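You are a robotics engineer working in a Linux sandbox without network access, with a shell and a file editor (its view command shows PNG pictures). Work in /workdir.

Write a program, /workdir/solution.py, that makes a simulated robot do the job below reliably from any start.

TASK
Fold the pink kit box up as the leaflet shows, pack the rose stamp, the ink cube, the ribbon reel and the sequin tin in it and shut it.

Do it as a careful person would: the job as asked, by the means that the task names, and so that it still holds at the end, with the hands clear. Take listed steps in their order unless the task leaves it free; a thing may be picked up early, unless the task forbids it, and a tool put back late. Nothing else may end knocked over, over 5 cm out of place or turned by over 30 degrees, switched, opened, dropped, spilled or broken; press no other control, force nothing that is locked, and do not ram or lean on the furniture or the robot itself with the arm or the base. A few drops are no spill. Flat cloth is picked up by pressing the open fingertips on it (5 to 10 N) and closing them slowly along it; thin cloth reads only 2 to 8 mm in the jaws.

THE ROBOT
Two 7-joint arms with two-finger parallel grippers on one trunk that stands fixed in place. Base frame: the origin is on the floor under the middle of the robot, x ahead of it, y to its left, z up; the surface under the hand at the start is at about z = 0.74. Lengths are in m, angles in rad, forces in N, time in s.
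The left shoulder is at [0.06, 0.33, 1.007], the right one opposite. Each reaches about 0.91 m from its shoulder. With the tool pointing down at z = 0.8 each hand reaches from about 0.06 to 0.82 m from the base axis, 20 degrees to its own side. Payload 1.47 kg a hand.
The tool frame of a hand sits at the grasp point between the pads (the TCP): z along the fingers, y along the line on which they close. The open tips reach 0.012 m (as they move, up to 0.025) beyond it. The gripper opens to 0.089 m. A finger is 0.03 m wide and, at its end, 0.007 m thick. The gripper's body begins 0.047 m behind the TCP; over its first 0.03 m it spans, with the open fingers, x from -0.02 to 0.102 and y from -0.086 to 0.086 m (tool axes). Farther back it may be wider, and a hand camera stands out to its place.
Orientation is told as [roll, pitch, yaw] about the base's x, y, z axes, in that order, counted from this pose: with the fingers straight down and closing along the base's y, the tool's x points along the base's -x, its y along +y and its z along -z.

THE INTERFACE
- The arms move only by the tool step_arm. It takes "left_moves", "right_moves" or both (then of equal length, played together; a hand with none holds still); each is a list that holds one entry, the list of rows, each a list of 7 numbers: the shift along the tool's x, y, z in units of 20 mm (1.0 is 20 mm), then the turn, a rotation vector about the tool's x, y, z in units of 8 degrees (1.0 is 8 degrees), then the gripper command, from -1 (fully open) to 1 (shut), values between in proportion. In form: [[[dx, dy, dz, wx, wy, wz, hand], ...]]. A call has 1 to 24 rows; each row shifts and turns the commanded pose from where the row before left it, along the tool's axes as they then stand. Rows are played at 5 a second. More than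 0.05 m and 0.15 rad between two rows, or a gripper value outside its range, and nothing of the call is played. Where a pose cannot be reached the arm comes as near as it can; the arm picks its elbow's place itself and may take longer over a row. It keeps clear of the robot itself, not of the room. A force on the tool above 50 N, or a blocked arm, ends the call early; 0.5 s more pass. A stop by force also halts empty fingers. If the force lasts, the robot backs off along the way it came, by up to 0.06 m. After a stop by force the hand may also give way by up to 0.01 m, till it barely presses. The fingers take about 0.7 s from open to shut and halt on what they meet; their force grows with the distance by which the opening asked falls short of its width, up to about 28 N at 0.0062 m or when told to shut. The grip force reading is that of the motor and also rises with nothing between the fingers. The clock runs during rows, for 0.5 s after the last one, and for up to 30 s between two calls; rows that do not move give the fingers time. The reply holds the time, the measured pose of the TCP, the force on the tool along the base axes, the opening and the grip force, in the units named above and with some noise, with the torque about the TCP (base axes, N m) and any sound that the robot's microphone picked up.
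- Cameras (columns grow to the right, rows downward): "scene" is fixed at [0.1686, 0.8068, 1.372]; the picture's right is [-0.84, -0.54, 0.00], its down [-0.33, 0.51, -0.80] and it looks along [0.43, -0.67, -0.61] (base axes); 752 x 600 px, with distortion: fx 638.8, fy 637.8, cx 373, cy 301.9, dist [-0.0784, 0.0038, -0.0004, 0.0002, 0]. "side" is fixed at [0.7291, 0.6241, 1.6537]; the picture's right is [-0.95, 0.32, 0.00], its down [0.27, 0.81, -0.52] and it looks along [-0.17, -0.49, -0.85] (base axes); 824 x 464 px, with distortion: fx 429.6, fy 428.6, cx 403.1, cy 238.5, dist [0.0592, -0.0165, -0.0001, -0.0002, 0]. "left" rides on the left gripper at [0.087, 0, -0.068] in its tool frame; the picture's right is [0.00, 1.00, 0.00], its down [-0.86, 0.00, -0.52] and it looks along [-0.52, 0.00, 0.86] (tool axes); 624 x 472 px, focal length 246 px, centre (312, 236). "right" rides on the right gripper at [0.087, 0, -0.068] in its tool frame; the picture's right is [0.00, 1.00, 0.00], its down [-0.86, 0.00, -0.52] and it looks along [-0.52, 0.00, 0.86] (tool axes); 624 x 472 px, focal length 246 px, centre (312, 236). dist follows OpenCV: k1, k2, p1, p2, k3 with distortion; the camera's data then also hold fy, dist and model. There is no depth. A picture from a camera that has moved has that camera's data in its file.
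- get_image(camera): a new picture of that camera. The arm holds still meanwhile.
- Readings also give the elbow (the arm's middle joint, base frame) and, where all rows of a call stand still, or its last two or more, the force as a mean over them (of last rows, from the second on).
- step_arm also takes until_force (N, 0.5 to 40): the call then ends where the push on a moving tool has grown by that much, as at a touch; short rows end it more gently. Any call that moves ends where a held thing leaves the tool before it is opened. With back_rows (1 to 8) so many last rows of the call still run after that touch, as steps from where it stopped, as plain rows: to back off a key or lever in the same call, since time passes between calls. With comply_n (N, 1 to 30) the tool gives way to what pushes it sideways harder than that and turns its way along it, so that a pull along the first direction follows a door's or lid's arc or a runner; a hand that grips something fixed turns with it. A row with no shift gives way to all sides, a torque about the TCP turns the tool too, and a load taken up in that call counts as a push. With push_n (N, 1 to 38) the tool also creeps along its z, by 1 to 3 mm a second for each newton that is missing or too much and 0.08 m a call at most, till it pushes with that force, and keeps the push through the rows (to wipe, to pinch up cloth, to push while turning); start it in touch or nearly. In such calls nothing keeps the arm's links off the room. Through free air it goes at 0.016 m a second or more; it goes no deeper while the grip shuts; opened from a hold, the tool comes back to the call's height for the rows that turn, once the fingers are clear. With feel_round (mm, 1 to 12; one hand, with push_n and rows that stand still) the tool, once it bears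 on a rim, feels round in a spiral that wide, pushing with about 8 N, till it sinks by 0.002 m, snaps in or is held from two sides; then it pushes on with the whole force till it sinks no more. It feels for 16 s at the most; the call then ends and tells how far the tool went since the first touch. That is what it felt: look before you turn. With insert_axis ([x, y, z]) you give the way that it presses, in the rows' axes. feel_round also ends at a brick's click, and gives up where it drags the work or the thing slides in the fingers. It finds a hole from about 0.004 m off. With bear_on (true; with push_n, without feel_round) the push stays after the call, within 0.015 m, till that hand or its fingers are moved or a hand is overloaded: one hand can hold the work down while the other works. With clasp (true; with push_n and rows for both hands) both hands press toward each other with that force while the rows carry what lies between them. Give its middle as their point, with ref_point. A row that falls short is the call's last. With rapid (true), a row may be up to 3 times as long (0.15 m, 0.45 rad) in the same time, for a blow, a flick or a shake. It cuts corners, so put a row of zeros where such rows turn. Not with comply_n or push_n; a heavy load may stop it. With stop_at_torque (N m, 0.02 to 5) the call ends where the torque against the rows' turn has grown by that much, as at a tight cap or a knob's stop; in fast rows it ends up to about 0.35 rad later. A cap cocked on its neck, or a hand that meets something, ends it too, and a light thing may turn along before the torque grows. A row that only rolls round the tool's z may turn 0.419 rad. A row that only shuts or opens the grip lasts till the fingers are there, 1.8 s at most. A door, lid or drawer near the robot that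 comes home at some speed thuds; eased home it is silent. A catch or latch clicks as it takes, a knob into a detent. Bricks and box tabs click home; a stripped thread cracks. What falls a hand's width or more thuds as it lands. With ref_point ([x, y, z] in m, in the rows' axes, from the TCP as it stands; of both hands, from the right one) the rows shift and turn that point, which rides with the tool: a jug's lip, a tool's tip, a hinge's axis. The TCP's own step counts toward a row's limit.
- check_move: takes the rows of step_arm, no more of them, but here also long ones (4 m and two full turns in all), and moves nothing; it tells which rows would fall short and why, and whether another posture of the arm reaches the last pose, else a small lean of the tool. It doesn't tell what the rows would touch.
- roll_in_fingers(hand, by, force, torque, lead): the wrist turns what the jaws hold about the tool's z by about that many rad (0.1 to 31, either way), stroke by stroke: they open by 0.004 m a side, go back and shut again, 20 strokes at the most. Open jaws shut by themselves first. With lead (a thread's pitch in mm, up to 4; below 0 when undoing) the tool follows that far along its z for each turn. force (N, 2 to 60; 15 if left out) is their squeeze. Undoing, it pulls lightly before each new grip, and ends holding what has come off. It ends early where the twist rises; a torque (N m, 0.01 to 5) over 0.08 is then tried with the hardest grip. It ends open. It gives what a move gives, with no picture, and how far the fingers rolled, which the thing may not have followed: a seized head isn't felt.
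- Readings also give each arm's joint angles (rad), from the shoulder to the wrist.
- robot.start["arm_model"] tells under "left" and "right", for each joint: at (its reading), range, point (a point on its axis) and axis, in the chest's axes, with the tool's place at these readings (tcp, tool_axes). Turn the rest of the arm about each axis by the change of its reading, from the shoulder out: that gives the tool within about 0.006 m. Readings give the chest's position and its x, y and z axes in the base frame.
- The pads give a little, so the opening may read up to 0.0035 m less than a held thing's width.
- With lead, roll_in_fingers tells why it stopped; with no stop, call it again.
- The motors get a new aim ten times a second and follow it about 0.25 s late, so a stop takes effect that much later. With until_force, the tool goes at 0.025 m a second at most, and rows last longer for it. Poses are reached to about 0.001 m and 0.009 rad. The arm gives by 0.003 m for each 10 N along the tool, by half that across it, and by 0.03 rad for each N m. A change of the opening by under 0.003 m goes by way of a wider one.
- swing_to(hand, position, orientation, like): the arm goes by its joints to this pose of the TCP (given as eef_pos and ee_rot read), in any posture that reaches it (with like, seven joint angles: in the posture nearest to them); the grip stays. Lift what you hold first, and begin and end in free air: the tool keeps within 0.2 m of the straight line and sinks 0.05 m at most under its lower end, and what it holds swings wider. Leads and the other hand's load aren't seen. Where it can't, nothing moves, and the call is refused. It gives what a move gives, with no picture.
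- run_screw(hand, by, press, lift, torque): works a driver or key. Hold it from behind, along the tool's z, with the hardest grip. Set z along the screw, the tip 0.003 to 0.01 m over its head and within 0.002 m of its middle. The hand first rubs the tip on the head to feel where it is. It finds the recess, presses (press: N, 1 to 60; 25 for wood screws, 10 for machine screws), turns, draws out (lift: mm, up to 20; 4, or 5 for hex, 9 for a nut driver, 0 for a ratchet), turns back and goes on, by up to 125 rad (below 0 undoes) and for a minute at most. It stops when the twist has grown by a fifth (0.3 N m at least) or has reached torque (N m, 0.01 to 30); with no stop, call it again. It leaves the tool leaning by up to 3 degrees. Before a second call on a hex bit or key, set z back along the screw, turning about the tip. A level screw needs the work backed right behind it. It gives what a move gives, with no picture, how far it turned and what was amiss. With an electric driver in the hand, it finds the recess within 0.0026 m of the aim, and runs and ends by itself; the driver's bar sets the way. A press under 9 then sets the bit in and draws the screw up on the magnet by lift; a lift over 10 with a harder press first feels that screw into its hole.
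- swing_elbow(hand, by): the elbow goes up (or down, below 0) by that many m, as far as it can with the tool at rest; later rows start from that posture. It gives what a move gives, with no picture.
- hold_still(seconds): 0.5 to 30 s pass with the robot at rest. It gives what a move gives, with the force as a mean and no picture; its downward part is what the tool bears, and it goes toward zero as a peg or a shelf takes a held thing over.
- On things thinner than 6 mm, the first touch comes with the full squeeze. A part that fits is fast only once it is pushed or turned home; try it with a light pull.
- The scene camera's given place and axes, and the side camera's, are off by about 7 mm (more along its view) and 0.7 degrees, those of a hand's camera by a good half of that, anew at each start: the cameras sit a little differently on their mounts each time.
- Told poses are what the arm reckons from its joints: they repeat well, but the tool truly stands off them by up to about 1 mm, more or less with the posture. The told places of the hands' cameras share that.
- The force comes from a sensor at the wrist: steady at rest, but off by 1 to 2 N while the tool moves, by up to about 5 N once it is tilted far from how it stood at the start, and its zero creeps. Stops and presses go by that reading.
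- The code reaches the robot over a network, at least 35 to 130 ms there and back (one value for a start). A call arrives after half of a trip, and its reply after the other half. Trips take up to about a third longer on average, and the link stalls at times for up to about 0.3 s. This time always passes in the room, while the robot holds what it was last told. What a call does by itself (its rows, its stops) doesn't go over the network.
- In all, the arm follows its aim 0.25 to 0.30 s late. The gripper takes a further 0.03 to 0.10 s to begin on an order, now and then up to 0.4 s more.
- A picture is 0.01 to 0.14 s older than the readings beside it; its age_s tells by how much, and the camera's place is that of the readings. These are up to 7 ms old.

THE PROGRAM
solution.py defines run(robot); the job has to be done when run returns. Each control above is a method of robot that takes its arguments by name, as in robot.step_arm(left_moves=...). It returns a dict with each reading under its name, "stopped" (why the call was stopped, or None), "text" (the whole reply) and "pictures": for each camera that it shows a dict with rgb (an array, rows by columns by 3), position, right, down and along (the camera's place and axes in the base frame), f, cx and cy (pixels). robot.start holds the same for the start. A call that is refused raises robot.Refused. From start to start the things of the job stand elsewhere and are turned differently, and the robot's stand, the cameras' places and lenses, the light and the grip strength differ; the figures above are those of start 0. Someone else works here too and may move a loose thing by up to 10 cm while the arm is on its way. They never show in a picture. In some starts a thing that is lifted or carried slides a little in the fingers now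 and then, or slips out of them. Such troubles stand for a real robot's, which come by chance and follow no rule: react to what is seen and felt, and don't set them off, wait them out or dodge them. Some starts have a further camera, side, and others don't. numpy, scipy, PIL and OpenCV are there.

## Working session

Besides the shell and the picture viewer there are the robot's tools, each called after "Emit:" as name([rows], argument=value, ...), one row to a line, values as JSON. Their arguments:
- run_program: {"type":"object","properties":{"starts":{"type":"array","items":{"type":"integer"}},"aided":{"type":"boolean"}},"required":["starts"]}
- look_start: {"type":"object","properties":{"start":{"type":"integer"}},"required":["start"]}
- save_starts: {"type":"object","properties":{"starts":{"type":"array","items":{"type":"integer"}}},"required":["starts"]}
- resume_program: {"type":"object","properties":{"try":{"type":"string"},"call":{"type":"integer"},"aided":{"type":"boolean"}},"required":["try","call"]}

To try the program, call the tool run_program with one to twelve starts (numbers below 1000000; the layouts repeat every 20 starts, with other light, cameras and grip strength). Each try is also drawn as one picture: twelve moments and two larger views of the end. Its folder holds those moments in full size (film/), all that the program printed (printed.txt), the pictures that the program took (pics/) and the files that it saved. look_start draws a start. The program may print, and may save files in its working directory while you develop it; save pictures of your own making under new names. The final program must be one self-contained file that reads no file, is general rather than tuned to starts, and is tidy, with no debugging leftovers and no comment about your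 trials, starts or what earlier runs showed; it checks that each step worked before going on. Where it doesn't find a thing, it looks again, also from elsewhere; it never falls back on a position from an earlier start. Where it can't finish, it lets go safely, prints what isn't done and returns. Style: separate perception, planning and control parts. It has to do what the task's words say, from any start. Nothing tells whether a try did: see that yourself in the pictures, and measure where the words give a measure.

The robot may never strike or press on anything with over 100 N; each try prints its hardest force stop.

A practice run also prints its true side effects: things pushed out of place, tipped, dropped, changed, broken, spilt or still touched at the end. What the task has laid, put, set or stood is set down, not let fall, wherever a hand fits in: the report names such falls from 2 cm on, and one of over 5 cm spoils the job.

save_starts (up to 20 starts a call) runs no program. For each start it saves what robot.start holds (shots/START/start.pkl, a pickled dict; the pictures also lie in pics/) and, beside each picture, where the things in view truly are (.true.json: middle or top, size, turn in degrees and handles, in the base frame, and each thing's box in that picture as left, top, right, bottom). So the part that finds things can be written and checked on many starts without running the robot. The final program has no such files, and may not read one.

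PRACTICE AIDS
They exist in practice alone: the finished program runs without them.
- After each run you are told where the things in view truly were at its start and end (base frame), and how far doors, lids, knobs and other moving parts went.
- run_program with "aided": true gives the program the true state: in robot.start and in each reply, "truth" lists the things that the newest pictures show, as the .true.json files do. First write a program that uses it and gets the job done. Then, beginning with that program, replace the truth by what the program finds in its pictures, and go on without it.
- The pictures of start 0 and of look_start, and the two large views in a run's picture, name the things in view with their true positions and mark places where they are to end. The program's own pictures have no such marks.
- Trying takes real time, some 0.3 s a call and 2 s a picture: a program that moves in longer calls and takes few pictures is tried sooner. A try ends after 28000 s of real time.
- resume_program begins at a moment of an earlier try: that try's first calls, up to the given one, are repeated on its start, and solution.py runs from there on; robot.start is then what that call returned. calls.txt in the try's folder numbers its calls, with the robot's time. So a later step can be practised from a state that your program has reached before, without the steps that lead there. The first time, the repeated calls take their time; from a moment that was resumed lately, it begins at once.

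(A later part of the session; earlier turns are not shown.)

Emit:
resume_program(try="044_start45", call=181, aided=true)

```text
start 45: the program ran to its end; ended at 844 s after 251 calls; force stops 0; side effects: none; picture: runs/045_start45/film.png
truly, at the start (base frame, m): pink kit box middle [0.435, -0.121, 0.741], turned -25.0 degrees; rose stamp middle [0.609, -0.454, 0.751], turned 131.0 degrees; pink kit box inside top [0.435, -0.119, 0.743], turned -25.0 degrees; ink cube middle [0.354, 0.136, 0.75], turned 129.0 degrees; ribbon reel middle [0.752, -0.273, 0.75], turned -61.0 degrees; sequin tin middle [0.516, 0.325, 0.751], turned -57.0 degrees; pink kit box left lid wing middle [0.439, 0.128, 0.741], turned to 0.0 degrees (shut 90.0, open 0.0); pink kit box lid middle [0.528, 0.083, 0.741], turned to 0.0 degrees (shut 90.0, open 0.0); pink kit box left back ear middle [0.383, 0.029, 0.741], turned to 0.0 degrees (shut 90.0, open 0.0); pink kit box lid flap middle [0.571, 0.179, 0.741], turned to 0.0 degrees (shut 90.0, open 0.0); pink kit box back wall middle [0.482, -0.016, 0.741], turned to -0.0 degrees (shut 90.0, open 0.0); pink kit box right lid wing middle [0.62, 0.045, 0.741], turned to 0.0 degrees (shut 90.0, open 0.0); pink kit box front wall middle [0.387, -0.225, 0.741], turned to -0.0 degrees (shut 90.0, open 0.0); pink kit box wall top middle [0.375, -0.251, 0.741], turned to -0.0 degrees (shut 90.0, open 0.0); pink kit box inner wall middle [0.363, -0.277, 0.741], turned to 0.0 degrees (shut 90.0, open 0.0); pink kit box right front ear middle [0.487, -0.271, 0.741], turned to -0.0 degrees (shut 90.0, open 0.0)
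truly, at the end (base frame, m): pink kit box middle [0.399, -0.074, 0.741], turned -1.0 degrees; rose stamp middle [0.431, -0.105, 0.754], turned 179.0 degrees; pink kit box inside top [0.399, -0.073, 0.743], turned -1.0 degrees; ink cube middle [0.357, -0.036, 0.753], turned 89.0 degrees; ribbon reel middle [0.357, -0.1, 0.753], turned -62.0 degrees; sequin tin middle [0.435, -0.042, 0.754], turned -58.0 degrees; pink kit box left side middle [0.314, -0.072, 0.767], turned to 89.0 degrees (shut 90.0, open 0.0); pink kit box wall top middle [0.397, -0.16, 0.793], turned to 86.2 degrees (shut 90.0, open 0.0); pink kit box left front ear middle [0.342, -0.159, 0.768], turned to 89.6 degrees (shut 90.0, open 0.0); pink kit box inner wall middle [0.397, -0.157, 0.768], turned to 93.0 degrees (shut 90.0, open 0.0); pink kit box front wall middle [0.397, -0.164, 0.767], turned to 89.4 degrees (shut 90.0, open 0.0); pink kit box lid flap middle [0.405, 0.193, 0.894], turned to 42.9 degrees (shut 90.0, open 0.0); pink kit box left back ear middle [0.345, 0.015, 0.767], turned to 84.9 degrees (shut 90.0, open 0.0); pink kit box right front ear middle [0.452, -0.162, 0.768], turned to 89.6 degrees (shut 90.0, open 0.0); pink kit box back wall middle [0.401, 0.035, 0.757], turned to 37.1 degrees (shut 90.0, open 0.0); pink kit box right side middle [0.483, -0.076, 0.767], turned to 89.0 degrees (shut 90.0, open 0.0)
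truly, parts that move: pink kit box left lid wing turns from 90 (shut) to 0 (open) degrees: 0 at the start, 0 to 155.7 on the way, 93.2 at the end; pink kit box lid turns from 90 (shut) to 0 (open) degrees: 0 at the start, -0.3 to 7.7 on the way, -0.3 at the end; pink kit box left back ear turns from 90 (shut) to 0 (open) degrees: 0 at the start, -27.9 to 160.9 on the way, 84.9 at the end; pink kit box lid flap turns from 90 (shut) to 0 (open) degrees: 0 at the start, 0 to 111 on the way, 42.9 at the end; pink kit box back wall turns from 90 (shut) to 0 (open) degrees: -0 at the start, -0.2 to 37.2 on the way, 37.1 at the end; pink kit box right lid wing turns from 90 (shut) to 0 (open) degrees: 0 at the start, 0 to 155.1 on the way, 92.8 at the end; pink kit box front wall turns from 90 (shut) to 0 (open) degrees: -0 at the start, -0.1 to 89.8 on the way, 89.4 at the end; pink kit box wall top turns from 90 (shut) to 0 (open) degrees: -0 at the start, -0.9 to 96.4 on the way, 86.2 at the end
395 Could not pack the sequin tin: the sequin tin is not where it was put
414 Could not see all four things in the box: the sequin tin is not in it
432 Could not see all four things in the box: the sequin tin is not in it
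432 GAVE UP see all four things in the box
```

```bash
cd /workdir && ls && ls src && wc -l src/* && cat mk.py && ./lg 045 8 99 | tail -150
```

```text
P.py
e1.py
e2.py
e3.py
ed.py
lg
lib0.py
mk.py
mk.sh
pics
py
runs
s1.py
shots
solution.py
src
start0
summ.py
t1.py
t2.py
t3.py
t4.py
t5.py
t6.py
t7.py
t8.py
t9.py
tj.py
v
vz.py
a_head.py
b_model.py
c1_view.py
c2_scene.py
c3_plan.py
d_arms.py
dbg.py
e_job.py
z_dbg.py
  162 src/a_head.py
  134 src/b_model.py
  194 src/c1_view.py
  155 src/c2_scene.py
  356 src/c3_plan.py
  129 src/d_arms.py
   28 src/dbg.py
  433 src/e_job.py
   78 src/z_dbg.py
 1669 total
"""mk.py final | mk.py [trust] [last=N] [from=RUN:STEP]"""
import sys,glob,pickle,zlib,base64,subprocess
A=dict((a.split('=')+[1])[:2] for a in sys.argv[1:])
s=''.join(open(f).read() for f in sorted(glob.glob('/workdir/src/[a-e]*.py')))
if 'final' not in A:
    R=None
    if 'from' in A:
        run,i=A['from'].split(':'); d=pickle.load(open(glob.glob(f'/workdir/runs/{run}*/log.pkl')[0],'rb'))[1][int(i)]
        R=base64.b64encode(zlib.compress(pickle.dumps((int(i),d)))); print('resume at call',d['n'])
    s+=open('/workdir/src/z_dbg.py').read()+f"TRUST={'trust' in A}; LAST={A.get('last')}; RESUME={R!r}\n"
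    if 'tries' in A: s=s.replace('for attempt in range(5)',f"for attempt in range({A['tries']})")
    if 'add' in A: s+=open(A['add']).read()
open('/workdir/solution.py','w').write(s); exec(compile(s,'solution.py','exec'),{}); print(len(s.split('\n')),'lines'); subprocess.run('date')
F205 q0.23 err -1.2,-2.6,-0.6 
MEASURE 205 front wall 32.0 true 30.8
STEP 10 roll the inner wall over and lock it call 205 t 394
F208 q0.23 err -1.2,-2.8,-0.6 
 210 lock_front r -0.4,-153.7,57.7 g7.9 F0.5,0.2,0.5  
 211 lock_front r 0.2,-82.2,44.6 g42.9 F-0.1,0.1,5.2  IW=9 WT=85 FW=72 LS=85 LFE=90 RFE=92
 212 lock_front r 0.2,-79.4,39.1 g39.6 F-2.0,-3.8,8.7  IW=13 WT=93 FW=74 LS=90 RS=90 LFE=92 RFE=95
 213 lock_front r 0.5,-78.0,37.1 g34.3 F-4.0,-1.2,14.8  IW=56 WT=65 FW=78 RS=92
 214 lock_front r 0.2,-76.8,37.0 g28.8 F-5.6,1.4,19.6  IW=93 WT=38 FW=84 LFE=89
 215 lock_front r -0.5,-77.7,23.3 g23.5 F1.2,2.2,1.5  IW=84 WT=72 FW=88 RS=90 RFE=90
  [215] stopped in row 2 (right hand): the held thing left the tool; the commanded pose is now the measured one
 216 lock_front r -0.5,-79.6,22.0 g23.5 F-0.3,3.1,1.3  IW=87 WT=74
 217 lock_front r 0.1,-81.6,20.7 g18.7 F-1.1,5.4,3.5  IW=93 WT=77
 218 grip r 0.0,-82.0,21.1 g10.3 F-1.3,3.6,4.6  IW=109 WT=70 FW=90
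 219 grip r -0.4,-83.1,21.6 g30.4 F0.1,0.2,0.4 b396,-73,-1 IW=104 WT=75
 221 touch r 0.6,-84.6,54.5 g0.0 F-0.0,0.7,1.4  IW=93 WT=86
  [221] heard: click, click
STEP 11 fold the lid's far wing in call 221 t 422
  [222] stopped in row 8 (left hand): the held thing left the tool; the commanded pose is now the measured one
F227 q0.93 err -0.7,0.2,-0.1 
F234 q0.89 err -1.8,0.3,-0.3 
 236 touch l 85.5,231.5,3.4 g88.9 F-0.1,-0.2,-0.2  
 237 prise l 78.5,232.2,4.0 g89.0 F8.5,-0.9,-0.5  RW=2
 238 prise l 65.4,232.1,24.4 g88.9 F0.0,-0.5,0.1 b398,-73,-1 RW=7
 239 prise l 91.1,231.4,7.7 g88.9 F0.1,-0.3,-0.1  
 240 fold l 88.3,276.0,7.3 g88.9 F0.2,-0.4,-0.3  
 241 fold l 69.9,276.7,20.7 g88.9 F6.0,-1.3,-2.3 b398,-72,0 RW=31
 242 fold l 28.9,275.5,16.1 g45.5 F0.6,-0.6,4.7  RW=154
 244 fold l 47.1,275.9,55.1 g45.1 F0.1,-0.3,0.0  RW=93
F247 q0.98 err -1.0,0.2,-0.4 
MEASURE 247 far wing 114.0 true 92.9
STEP 12 fold the lid's near wing in call 247 t 480
F252 q0.98 err 0.0,0.4,0.6 
F259 q0.98 err -2.0,0.1,0.3 
 261 fold l -87.0,275.9,7.2 g88.4 F0.0,-0.5,0.2  
 262 fold l -69.7,277.4,16.6 g88.9 F-6.6,-1.0,-2.6 b398,-72,-1 LW=28
 263 fold l -25.6,275.4,16.1 g45.5 F-1.5,-1.3,4.6 b397,-73,-1 LW=155
 265 fold l -45.3,275.9,55.2 g45.1 F-0.1,-0.5,0.0  LW=94
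F268 q1.00 err -2.4,0.3,-0.5 
MEASURE 268 near wing 114.0 true 93.3
STEP 13 fold the lid's flap in call 268 t 525
  [269] stopped in row 8 (right hand): the held thing left the tool; the commanded pose is now the measured one
F274 q0.84 err -2.6,0.6,-0.5 
F282 q0.65 err -11.5,1.0,-0.5 
 284 touch l 0.3,314.6,3.5 g88.4 F-0.2,-0.6,0.5  
 285 prise l 0.5,306.2,2.9 g88.9 F-0.5,8.5,3.3  
 286 prise l 0.7,297.6,25.0 g89.0 F-0.6,9.8,2.4 b398,-75,-1 FL=31
 287 prise l 0.6,317.4,7.4 g88.4 F0.0,-0.4,0.3  FL=10
 288 fold l 0.8,316.6,6.6 g88.4 F-0.1,-0.5,0.2  
 289 fold l 0.3,297.3,20.5 g88.9 F0.0,5.7,0.2  FL=34
 290 fold l 0.5,272.8,32.6 g45.1 F0.1,2.1,1.0  FL=111
 291 fold l 0.1,298.0,49.3 g78.1 F-0.2,-0.4,0.1  FL=55
F294 q0.72 err -10.7,9.8,-0.4 
MEASURE 294 flap 68.0 true 55.1
STEP 14 raise the back wall call 294 t 564
  [295] stopped in row 8 (right hand): the held thing left the tool; the commanded pose is now the measured one
F300 q0.89 err -0.9,-1.3,0.1 
F304 q0.67 err -1.5,-1.1,1.6 
F304 q0.90 err -1.1,-1.1,0.1 
F310 q0.51 err -3.4,-0.1,1.3 
 312 raise_back l 0.5,316.9,19.6 g39.6 F-0.3,-1.0,0.6  
 313 grip l 1.0,316.3,19.3 g3.3 F0.2,1.1,0.4  FL=68
 314 raise_back l -0.5,307.4,71.2 g2.9 F0.9,0.4,0.4 b398,-75,-1 LID=8 FL=59
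 315 raise_back l -0.5,74.8,240.4 g3.3 F-1.6,0.5,-2.8 b398,-74,-1 tilt1 FL=20
 317 raise_back l 1.4,229.3,190.9 g3.3 F-0.2,-3.6,-3.2 b399,-74,-1 LID=1 FL=41
 318 grip l 0.2,229.9,191.4 g50.4 F0.0,-0.7,0.6  FL=43
 319 raise_back l 0.1,228.7,244.6 g50.4 F-0.1,-0.7,0.3  
  [320] stopped in row 5 (right hand): the held thing left the tool; the commanded pose is now the measured one
F326 q0.97 err -1.3,2.1,-0.1 
MEASURE 326 back wall 37.0 true 37.2
STEP 15 pack the rose stamp call 326 t 628
SPOT 329 rose stamp 606.0,-456.0 err -3.0,-2.0 2
 330 move_thing r 217.6,-378.6,35.5 g66.4 F0.5,0.2,0.3  
 331 move_thing r 217.0,-378.1,8.1 g66.4 F0.1,0.2,0.4  
 332 grip r 217.0,-378.1,4.5 g44.4 F0.3,0.2,0.4  
 333 carry r 34.3,-327.3,23.6 g44.4 F0.3,0.5,-0.2  
 334 carry r 33.1,-27.0,23.6 g44.0 F0.3,0.5,-0.1  
F336 q0.95 err -1.4,-4.1,-0.4 
 337 carry r 33.1,-26.5,23.6 g44.0 F0.1,0.4,0.1  
 338 touch r 33.0,-26.5,16.1 g44.0 F0.1,0.4,-0.2  
 339 touch r 33.2,-27.1,7.0 g44.0 F-0.1,0.3,0.5  
 340 grip r 33.2,-27.1,8.1 g51.9 F0.1,0.4,0.6  
SPOT 342 rose stamp 429.4,-108.4 err -1.6,-3.4 5
STEP 16 pack the ink cube call 342 t 658
SPOT 346 ink cube 383.0,345.0 err 0.0,1.0 1
 347 move_thing l -23.9,423.5,35.0 g55.7 F0.5,-0.6,0.4  
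 348 move_thing l -23.6,423.7,6.4 g55.7 F-0.2,-0.6,0.3  
 349 grip l -23.8,423.6,3.7 g34.1 F0.0,-0.5,0.1  
 350 carry l -4.7,423.0,22.6 g34.1 F-0.4,-0.2,-0.4  
 351 carry l 151.0,184.8,30.9 g34.1 F-0.1,-0.7,0.3  
 352 carry l -39.2,35.7,25.1 g34.1 F0.1,-0.3,0.0  
F354 q0.99 err -1.7,2.3,0.3 
 355 carry l -38.9,36.0,24.8 g34.1 F0.3,-0.5,0.0  
 356 touch l -38.8,36.1,18.6 g34.1 F-0.2,-0.5,0.0  
 357 touch l -38.7,35.6,6.9 g34.1 F0.0,-0.4,0.8  
 358 grip l -38.7,35.6,7.6 g42.0 F-0.1,-0.5,0.3  
SPOT 360 ink cube 358.3,-35.7 err 1.3,0.3 -1
STEP 17 pack the ribbon reel call 360 t 694
SPOT 365 ribbon reel 751.0,-275.0 err -1.0,-2.0 0
 366 move_thing r 355.8,-196.8,37.4 g71.9 F0.1,0.2,0.2  
 367 move_thing r 356.1,-196.9,9.7 g71.9 F0.3,0.2,0.4  
 368 grip r 355.9,-196.9,4.6 g49.5 F0.3,0.5,0.6  
 369 carry r 207.8,-197.0,25.5 g49.5 F0.3,0.3,-0.1  
 370 carry r -39.9,-23.4,70.9 g49.5 F0.1,0.5,0.3  
F372 q0.82 err -2.7,-3.6,-0.3 
 373 carry r -39.4,-23.7,26.7 g49.5 F0.3,0.2,0.2  
 374 touch r -39.3,-23.7,17.2 g49.5 F0.3,0.2,0.3  
 375 touch r -39.2,-23.7,7.7 g49.5 F0.3,0.6,0.1  
 376 grip r -39.3,-23.7,9.0 g57.2 F0.2,0.6,0.4  
SPOT 378 ribbon reel 356.2,-101.2 err -0.8,-1.2 0
STEP 18 pack the sequin tin call 378 t 732
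SPOT 382 sequin tin 517.5,325.0 err 1.5,0.0 0
 383 move_thing l 110.0,407.1,37.5 g62.5 F0.0,-0.7,0.3  
 384 move_thing l 109.9,406.8,8.5 g62.5 F-0.1,-0.3,0.0  
 385 grip l 109.9,406.9,5.1 g40.5 F0.0,-0.4,0.0  
 386 carry l 148.6,298.3,42.6 g40.5 F0.0,-0.2,-0.1  
 387 carry l 35.7,33.7,71.3 g40.5 F0.0,-0.5,-0.2  
F389 q0.97 err -1.9,-0.4,-0.5 
 390 carry l 35.7,33.9,24.5 g40.5 F0.0,-0.6,-0.2  
 391 touch l 35.7,34.0,16.5 g40.5 F0.0,-0.5,-0.2  
 392 touch l 35.9,33.6,8.3 g40.5 F0.1,-0.5,0.6  
 393 grip l 35.9,33.6,9.4 g48.8 F0.0,-0.3,0.3  
SPOT 395 sequin tin no
PRINT 395 Could not pack the sequin tin: the sequin tin is not where it was put
F409 q0.99 err -1.6,0.8,-0.3 
SPOT 409 rose stamp 429.9,-106.4 err -1.1,-1.4 2
SPOT 409 ink cube 352.8,-36.2 err -4.2,-0.2 -1
SPOT 409 ribbon reel 355.7,-98.7 err -1.3,1.3 0
SPOT 409 sequin tin no
SPOT 409 sequin tin no
STEP 19 see all four things in the box call 409 t 795
F414 q0.98 err -0.5,-2.9,-0.2 
SPOT 414 rose stamp 429.4,-108.4 err -1.6,-3.4 2
SPOT 414 ink cube 357.8,-37.7 err 0.8,-1.7 -0
SPOT 414 ribbon reel 356.7,-101.2 err -0.3,-1.2 0
SPOT 414 sequin tin no
PRINT 414 Could not see all four things in the box: the sequin tin is not in it
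F427 q0.98 err -1.6,0.7,-0.2 
SPOT 427 rose stamp 429.9,-106.4 err -1.1,-1.4 2
SPOT 427 ink cube 355.3,-36.7 err -1.7,-0.7 0
SPOT 427 ribbon reel 355.7,-98.7 err -1.3,1.3 0
SPOT 427 sequin tin no
SPOT 427 sequin tin no
F432 q0.98 err -0.6,-3.0,-0.3 
SPOT 432 rose stamp 429.9,-108.4 err -1.1,-3.4 1
SPOT 432 ink cube 357.8,-37.7 err 0.8,-1.7 -0
SPOT 432 ribbon reel 356.7,-101.2 err -0.3,-1.2 0
SPOT 432 sequin tin no
PRINT 432 Could not see all four things in the box: the sequin tin is not in it
PRINT 432 GAVE UP see all four things in the box
```

```bash
cd /workdir && cat src/a_head.py src/b_model.py src/c1_view.py
```

```text
"""Fold the pink kit box, pack four things in it and shut it.

Lengths are in mm and angles in degrees, except at the robot's interface.
"""
import re
from collections import namedtuple
from contextlib import suppress
from functools import partial
from itertools import product

import cv2
import numpy as np
from scipy import ndimage, optimize, stats
from scipy.spatial import cKDTree
from scipy.spatial.transform import Rotation


class Trouble(Exception):
    """A step did not work."""


# =============================================================================
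# Geometry
# =============================================================================

X, Y, Z = np.eye(3)


def vec(*values):
    return np.array(values, float)


def unit(v):
    return v / np.linalg.norm(v, axis=-1, keepdims=True)


def cos(angle):
    return np.cos(np.radians(angle))


def sin(angle):
    return np.sin(np.radians(angle))


def wrap(angle, period=360.0):
    return (angle + period / 2) % period - period / 2


def heading(v):
    return np.degrees(np.arctan2(v[1], v[0]))


def turn(axis, angle):
    return cv2.Rodrigues(np.radians(angle) * np.asarray(axis, float))[0]


def grid(low, high, cell, z):
    """Points on a level, x down the rows and y along the columns."""
    x, y = np.meshgrid(np.arange(low[0], high[0], cell), np.arange(low[1], high[1], cell), indexing="ij")
    return np.dstack([x, y, np.full(x.shape, z)])


def distance_in_plan(points, others):
    """How far each point is from the nearest of the others, as seen from above."""
    return cKDTree(others[:, :2]).query(points[..., :2])[0]


def crossing(start, ways, low, high):
    """Where lines enter and leave a box with these corners, in lengths of their ways."""
    a, b = (low - start) / (ways + 1e-9), (high - start) / (ways + 1e-9)
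    return np.minimum(a, b).max(axis=-1), np.maximum(a, b).min(axis=-1)


OPEN = 89.0
FINGER_HALF_WIDTH = 15.0
FINGER_END = 6.5

Pose = namedtuple("Pose", "tcp axes gap")


def tip_reach(gap):
    """How far the fingertips stand beyond the TCP; they ride on 55 mm links."""
    return np.sqrt(55.0 ** 2 - (gap / 2 - 9.0) ** 2) - 29.9


def hand_axes(camera, lean_x=0.0, lean_y=0.0):
    """Tool axes with the fingers down, the camera to one side and the wrist leant to +x, +y."""
    upright = np.column_stack([camera, np.cross(-Z, camera), -Z])
    return turn(Y, lean_x) @ turn(X, -lean_y) @ upright


def tip_pose(point, axes, gap, offset=(0, 0, 0)):
    """The pose that puts the middle of the fingertips, plus offset, on point."""
    return Pose(np.asarray(point, float) - offset - axes[:, 2] * tip_reach(gap), axes, gap)


def tip_of(pose):
    return pose.tcp + pose.axes[:, 2] * tip_reach(pose.gap)


def shifted(pose, by):
    return pose._replace(tcp=pose.tcp + by)


ROW_TURN = 7.5  # degrees a row


def twist_between(a, b):
    return Rotation.from_matrix(a.axes.T @ b.axes).as_rotvec(degrees=True)


def between(a, b, count):
    """So many even steps from one pose to another."""
    twist = twist_between(a, b)
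    return [Pose(a.tcp + t * (b.tcp - a.tcp), a.axes @ turn(twist, t), a.gap + t * (b.gap - a.gap))
            for t in np.arange(1, count + 1) / count]


def subdivide(start, poses, step):
    """The poses, with enough others between them for each to be one row from the last."""
    path = []
    for a, b in zip([start] + list(poses), poses):
        rows = max(np.linalg.norm(b.tcp - a.tcp) / step, np.linalg.norm(twist_between(a, b)) / ROW_TURN, 1)
        path += between(a, b, np.ceil(rows))
    return path


SIDES = {"left": 1, "right": -1}


def shoulder(hand):
    return vec(60, 330 * SIDES[hand], 1007)


def spare_reach(hand, pose):
    """How much farther from its shoulder the wrist could be (base frame)."""
    to_flange = pose.tcp - 247 * pose.axes[:, 2] - shoulder(hand)
    along = to_flange @ pose.axes[:, 2]
    return 648 - np.hypot(along, np.sqrt(to_flange @ to_flange - along ** 2) - 76)


class Frame:
    """The box's frame: origin on the table under its floor, y to the lid, x away from the robot.

    The blank is symmetric, so with the lid on the robot's right the frame is a mirrored one.
    """

    def __init__(self, origin, yaw, lid_side):
        self.origin, self.yaw, self.lid_side = np.array(origin, float), yaw, lid_side
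        self.axes = turn(Z, yaw) @ np.diag([1.0, lid_side, 1.0])

    def to_base(self, points):
        return np.asarray(points, float) @ self.axes.T + self.origin

    def to_local(self, points):
        return (np.asarray(points, float) - self.origin) @ self.axes

    def pose(self, pose):
        axes = self.axes @ pose.axes @ np.diag([1.0, self.lid_side, 1.0])
        return Pose(self.to_base(pose.tcp), axes, pose.gap)


def hand_boxes(gap):
    """The hand as boxes (low and high corner, tool axes): fingers, knuckles, body and, last, the camera."""
    pad, tip = gap / 2, tip_reach(gap)
    half = [((-15, pad, tip - 12), (15, pad + 7, tip)),
            ((-15, pad, tip - 30), (15, pad + 12, tip - 12)),
            ((-16, pad, tip - 42), (16, pad + 20, tip - 30)),
            ((-18, pad, tip - 52), (18, pad + 27, tip - 42)),
            ((-20, min(pad, 25), -80), (20, pad + 43, tip - 52))]
    other = [((lo[0], -hi[1], lo[2]), (hi[0], -lo[1], hi[2])) for lo, hi in half]
    body = [((-38, -52, -300), (38, 52, -47)), ((-58, -30, -125), (-38, 30, -80)), ((38, -25, -105), (116, 25, -55))]
    return np.array(half + other + body, float)


# =============================================================================
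# The blank and the things to pack
# =============================================================================

CARD = 3.0
INSIDE_MIDDLE, INSIDE_HALF = vec(0, 1.5), 71.0  # the floor that stays free of wings and flap
ACROSS = {-1: "near", 1: "far"}
ALONG = {-1: "front", 1: "back"}

Panel = namedtuple("Panel", "parent hinge out outline")


def cut_blank():
    """Each panel as it lies flat in the box's frame, with the crease that joins it to its parent."""
    panels = {}

    def add(name, parent, hinge, out, outline, both_halves=False):
        outline = np.array(outline, float)
        if both_halves:
            outline = np.vstack([outline, outline[::-1] * (-1, 1)])
        if cv2.contourArea(outline.astype(np.float32), oriented=True) < 0:
            outline = outline[::-1]
        panels[name] = Panel(parent, hinge + CARD / 2 * Z, out, outline)

    add("floor", None, 0 * Y, Y, [(84, -89), (84, 89)], True)
    add("front wall", "floor", -89 * Y, -Y, [(85.5, -89), (85.5, -140)], True)
    add("wall top", "front wall", -140 * Y, -Y, [(81, -140), (81, -147)], True)
    add("inner wall", "wall top", -147 * Y, -Y, [(81, -147), (79, -196)], True)
    add("back wall", "floor", 89 * Y, Y, [(84, 89), (84, 140)], True)
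    add("lid", "back wall", 140 * Y, Y, [(80, 140), (80, 308)], True)
    add("flap", "lid", 308 * Y, Y, [(75, 308), (63, 351)], True)
    for x, across in ACROSS.items():
        add(f"{across} tab", "inner wall", -196 * Y, -Y, np.multiply([(30, -196), (63, -196), (62, -199), (31, -199)], (x, 1)))
        add(f"{across} side", "floor", 84 * x * X, x * X, np.multiply([(84, -86), (136, -86), (136, 86), (84, 86)], (x, 1)))
        wing = [(80, 146), (95, 153), (106, 164), (115, 177), (122.5, 194), (122.5, 286), (80, 302)]
        add(f"{across} wing", "lid", 80 * x * X, x * X, np.multiply(wing, (x, 1)))
        for y, along in ALONG.items():
            ear = [(88, 86), (134, 86), (134, 125), (124, 145), (88, 145)]
            add(f"{across} {along} ear", f"{across} side", 86 * y * Y, y * Y, np.multiply(ear, (x, y)))
    return panels


PANELS = cut_blank()


class Shape:
    """The blank with its creases bent by the given angles."""

    def __init__(self, angles):
        self.angles = angles
        self.placing = {None: (np.eye(3), 0 * Z)}
        for name, panel in PANELS.items():
            axes, shift = self.placing[panel.parent]
            bend = turn(np.cross(panel.out, Z), angles.get(name, 0.0))
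            self.placing[name] = (axes @ bend, shift + axes @ (panel.hinge - bend @ panel.hinge))

    def bent(self, angles):
        return Shape({**self.angles, **angles})

    def place(self, name, flat, depth=CARD / 2):
        axes, shift = self.placing[name]
        return flat @ axes[:, :2].T + depth * axes[:, 2] + shift

    def surface(self, spacing):
        """Points spread over all panels."""
        return np.vstack([self.place(name, fill(panel.outline, spacing)) for name, panel in PANELS.items()])

    def first_hit(self, eye, points):
        """At what fraction of the way from the eye to each point the line of sight meets card."""
        first = np.full(len(points), np.inf)
        for name, panel in PANELS.items():
            axes, shift = self.placing[name]
            start, ways = (eye - shift) @ axes, (points - eye) @ axes
            share = (CARD * (start[2] > CARD / 2) - start[2]) / (ways[:, 2] + 1e-9)
            offsets = (start[:2] + share[:, None] * ways[:, :2])[:, None] - panel.outline
            inward = (np.roll(panel.outline, -1, axis=0) - panel.outline)[:, ::-1] * (-1, 1)
            met = (share > 0) & ((offsets * inward).sum(axis=2) >= 0).all(axis=1)
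            first[met] = np.minimum(first, share)[met]
        return first

    def edges(self, names, eye, spacing):
        """Points on the rims of the panels' faces toward the eye, with the ways along and off the rim."""
        parts = []
        for name in names:
            axes, shift = self.placing[name]
            points, along = rim_of(PANELS[name].outline, spacing, 3)
            face = CARD * ((eye - shift) @ axes[:, 2] > CARD / 2)
            parts.append([self.place(name, points, face), along @ axes[:, :2].T, (along[:, ::-1] * (1, -1)) @ axes[:, :2].T])
        return np.concatenate(parts, axis=1)


def rim_of(outline, spacing, margin):
    """Points along an outline that keep a margin from its corners, and its direction at each."""
    points, along = [], []
    for a, b in zip(outline, np.roll(outline, -1, axis=0)):
        length = np.linalg.norm(b - a)
        for distance in np.linspace(margin, length - margin, max(0, int((length - 2 * margin) // spacing) + 1)):
            points.append(a + distance * (b - a) / length)
            along.append((b - a) / length)
    return np.array(points), np.array(along)


def fill(outline, spacing):
    """Points on and within a convex outline."""
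    rim = rim_of(outline, spacing, 0)[0]
    middle = rim.mean(axis=0)
    rings = np.arange(1, 0.01, -spacing / np.abs(rim - middle).max())
    return np.vstack([(middle + ring * (rim - middle))[::round(1 / ring)] for ring in rings])


# rings: the look of a thing's top from its middle outward, as outer radius, red and blue over green, and brightness (logs).
# green: the radii between which its green parts tell its turn, and their angle to its length.
Kind = namedtuple("Kind", "size symmetry rings green corner")
KINDS = {
    "rose stamp": Kind(vec(56, 44, 22), 2, [(10.5, 0.32, 0.07, 0), (20, 0.17, -0.28, 0.05)], (11, 18, 0), (33, -27)),
    "ink cube": Kind(vec(34, 34, 21), 4, [(9, -0.40, -0.24, 0), (18, -0.48, -0.29, -0.1)], (15, 24, 45), (-39, 36)),
    "ribbon reel": Kind(vec(50, 50, 20), 0, [(18, 0.28, 0.47, 0), (24, 0.04, 0.04, 0.6)], None, (-39, -24)),
    "sequin tin": Kind(vec(41, 41, 22), 0, [(17.5, 0.09, -0.42, 0), (20.5, 0.05, -0.14, -0.1), (26, 0.15, -0.19, -0.33)], None, (36, 33)),
}


# =============================================================================
# Perception: pictures
# =============================================================================

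CARD_COLOUR = np.exp([0.30, 0.0, 0.06])
PINK = np.float32([0.63, -1.0, 0.37])  # reads zero on grey and on wood
GREEN = np.float32([-1.0, 0.7, 0.7])  # reads near zero on pink and on wood
IS_CARD = 0.11  # pink over brightness


def white_balance(picture):
    """Gains that give the card, the largest pink thing in sight, its own colour."""
    pixels = cv2.blur(picture["rgb"].astype(np.float32) + 1, (5, 5)).reshape(-1, 3)
    red, green, blue = pixels.T
    card = pixels[(red * blue > 1.3 * green ** 2) & (red > 1.1 * blue) & (red > 60) & (red < 250)]
    if len(card) < 300:
        return np.ones(3)
    return CARD_COLOUR / np.median(card / card[:, 1:2], axis=0)


class View:
    """A picture with its camera's place. mount corrects that: a shift and a turn in the camera's axes."""

    BLOCK = 4  # pixels

    def __init__(self, camera, picture, gains, mount, hands):
        self.mount = mount
        self.told_eye = 1000 * np.asarray(picture["position"], float)
        self.told_axes = np.column_stack([picture[name] for name in ("right", "down", "along")])
        self.focal = vec(picture["f"], picture.get("fy", picture["f"]))
        self.centre = vec(picture["cx"], picture["cy"]) - 0.5
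        self.radial = np.asarray(picture.get("dist", (0, 0)))[:2]
        self.rgb = cv2.GaussianBlur((picture["rgb"] * gains).astype(np.float32) + 1, (0, 0), 0.7)
        self.clear = self._blocks_clear_of(hands, camera)

    def _blocks_clear_of(self, hands, camera):
        blocks = grid((1.5, 1.5), self.rgb.shape[1::-1], self.BLOCK, 1.0)
        rays = (blocks - [*self.centre, 0]) / [*self.focal, 1] @ self.told_axes.T
        clear = np.ones(rays.shape[:2], bool)
        for hand, pose in hands.items():
            for low, high in hand_boxes(pose.gap)[:-1 if hand == camera else None]:
                enter, leave = crossing((self.eye - pose.tcp) @ pose.axes, rays @ pose.axes, low - 4, high + 4)
                clear &= enter.clip(0) > leave
        return np.pad(clear[1:-1, 1:-1], 1)

    @property
    def eye(self):
        return self.told_eye + self.told_axes @ self.mount[:3]

    def project(self, points):
        local = (points - self.eye) @ (self.told_axes @ turn(self.mount[3:], 1.0))
        flat = np.where(local[..., 2:] > 1, local[..., :2], 9.0) / np.maximum(local[..., 2:], 1)
        square = np.minimum((flat ** 2).sum(axis=-1, keepdims=True), 1.5)
        return flat * (1 + self.radial[0] * square + self.radial[1] * square ** 2) * self.focal + self.centre

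    def colours(self, pixels):
        return cv2.remap(self.rgb, pixels.astype(np.float32), None, cv2.INTER_LINEAR, borderMode=cv2.BORDER_REPLICATE)

    def shows(self, pixels):
        """Which pixels lie in the picture with neither hand in the way."""
        blocks = (pixels // self.BLOCK).clip(0, vec(*self.clear.shape) - 1).astype(int)
        return self.clear[blocks[..., 0], blocks[..., 1]]

    def from_above(self, points):
        """The colours at a grid of points, and which of them are really seen."""
        pixels = self.project(points)
        return self.colours(pixels), self.shows(pixels)


def pinkness(colours):
    return colours @ PINK / (colours.mean(axis=-1) + 5)


def tint(colours):
    """Red over green, blue over green and brightness, as logarithms."""
    red, green, blue = np.moveaxis(np.log(colours + 8), -1, 0)
    return np.stack([red - green, blue - green, green], axis=-1)


def is_wood(colours):
    return (np.abs(tint(colours)[..., 1] + 0.28) < 0.16) & (np.abs(pinkness(colours)) < 0.06)


# =============================================================================
# Perception: the box
# =============================================================================

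WORKSPACE = vec(100, -760), vec(1060, 760)


def search_box(views, shape, table):
    """The frame, to some mm, in which most of the shape falls on pink."""
    cell, reach = 6.0, 64
    points = shape.surface(12)
    levels = np.round(points[:, 2] / 20) * 20
    votes = {}
    for level in np.unique(levels):
        seen = [view.from_above(grid(*WORKSPACE, cell, table + max(level, CARD))) for view in views]
        vote = sum(np.where(pinkness(colours) > IS_CARD, 1.0, -1.0) * shown for colours, shown in seen)
        votes[level] = np.pad(vote / np.maximum(sum(shown for _, shown in seen), 1), reach).astype(np.float32)
    best = []
    for yaw in np.arange(-180.0, 180.0, 2.5):
        cells = np.round(points @ turn(Z, yaw).T / cell).astype(int)[:, :2] + reach
        score = 0
        for level, vote in votes.items():
            stencil = np.zeros((2 * reach + 1,) * 2, np.float32)
            np.add.at(stencil, tuple(cells[levels == level].T), 1)
            score = score + cv2.matchTemplate(vote, stencil, cv2.TM_CCORR)
        best.append((score.max(), yaw, np.unravel_index(score.argmax(), score.shape)))
    _, yaw, at = max(best)
    return Frame([*(WORKSPACE[0] + cell * np.array(at)), table], wrap(yaw, 180), 1 if -90 <= yaw < 90 else -1)


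def visible_edges(view, frame, shape, names, spacing):
    """The panels' edge points in sight: where, their pixels, the picture's way off the card, and if card lies there too."""
    eye = frame.to_local(view.eye)
    points, along, off = shape.edges(names, eye, spacing)
    pixels, ahead, beside = (view.project(frame.to_base(p)) for p in (points, points + along, points + off))
    normals = unit((ahead - pixels)[:, ::-1] * (1, -1) + 1e-9)
    scale = ((beside - pixels) * normals).sum(axis=1, keepdims=True)
    normals, scale = normals * np.sign(scale), np.abs(scale).clip(0.01)
    seen = (scale[:, 0] > 0.15) & view.shows(pixels) & (shape.first_hit(eye, points - off) > 0.99)
    on_card = np.isfinite(np.minimum(*(shape.first_hit(eye, points + off * step / scale) for step in (1.5, 4))))
    return points[seen], pixels[seen], normals[seen], on_card[seen]


def pink_profiles(view, pixels, normals, steps):
    colours = view.colours(pixels[:, None] + steps[:, None] * normals[:, None])
    return colours @ PINK, pinkness(colours)


def match_outline(view, frame, shape, firm, reach):
    """Pair outline points that lie on the table or on firm panels with the nearby pixels where the pink ends."""
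    parts = []
    for names, highest in (([name for name in PANELS if name not in firm], 2 * CARD), (["floor", *firm], np.inf)):
        points, pixels, normals, on_card = visible_edges(view, frame, shape, names, 6)
        parts.append(np.hstack([points, pixels, normals])[~on_card & (points[:, 2] < highest)])
    points, pixels, normals = np.hsplit(np.vstack(parts), [3, 5])
    if not len(points):
        return points, pixels, normals, 0
    steps = np.arange(-reach - 3, reach + 3.1, 0.5)
    pink, share = pink_profiles(view, pixels, normals, steps)
    inside, outside, fall = pink[:, :-12], pink[:, 12:], pink[:, 4:-8] - pink[:, 8:-4]
    ends = (share[:, :-12] > IS_CARD) & (outside < 0.5 * inside)
    peak = (fall * ends).argmax(axis=1)[:, None]
    weights = (fall - 0.5 * np.take_along_axis(fall, peak, 1)).clip(1e-6) * (np.abs(np.arange(fall.shape[1]) - peak) < 6)
    found = pixels + normals * (weights @ steps[6:-6] / weights.sum(axis=1))[:, None]
    good = ends.any(axis=1)
    return points[good], found[good], normals[good], len(points)


MOUNT_DOUBT = vec(4, 4, 5, 0.4, 0.4, 0.4)


def fit_box(views, frame, shape, firm=(), mounts=()):
    """Refine the frame, and the given camera mounts, on the outline; also returns the share of it that fits."""
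    told = np.ravel(mounts)

    def moved(change):
        for mount, values in zip(mounts, change[3:].reshape(-1, 6)):
            mount[:] = values
        return Frame(frame.origin + change[:3] * (X + Y), frame.yaw + change[2], frame.lid_side)

    def misses(change):
        trial = moved(change)
        return np.concatenate([((view.project(trial.to_base(points)) - found) * normals).sum(axis=1)
                               for view, (points, found, normals, _) in zip(views, matches)])

    def costs(change):
        miss = misses(change)
        doubt = np.r_[10, 10, 3, np.tile(MOUNT_DOUBT / 3, len(mounts))]
        return np.r_[miss / (1 + (miss / tolerance) ** 2) ** 0.4, change / doubt]

    change = np.r_[0, 0, 0, told]
    for reach, tolerance in ((16, 5), (8, 2), (5, 1), (4, 0.7)):
        matches = [match_outline(view, moved(change), shape, firm, reach) for view in views]
        change = optimize.least_squares(costs, change).x
    fitting = np.sum(np.abs(misses(change)) < 3.0)
    return moved(change), fitting / max(sum(match[3] for match in matches), 40)


def edge_support(views, frame, shape, names):
    """How clearly the pink falls off along the panels' cut edges in the pictures, from 0 to 1."""
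    total, count = 0.0, 8
    for view in views:
        points, pixels, normals, _ = visible_edges(view, frame, shape, names, 5)
        if len(points):
            pink, share = pink_profiles(view, pixels, normals, vec(-2.5, -1.0, 1.0))
            fall = (pink[:, 1] - pink[:, 2]) / pink.max(axis=1).clip(1)
            total += (fall.clip(0, 1) * (share[:, 0] > IS_CARD)).sum()
            count += len(points)
    return total / count
```

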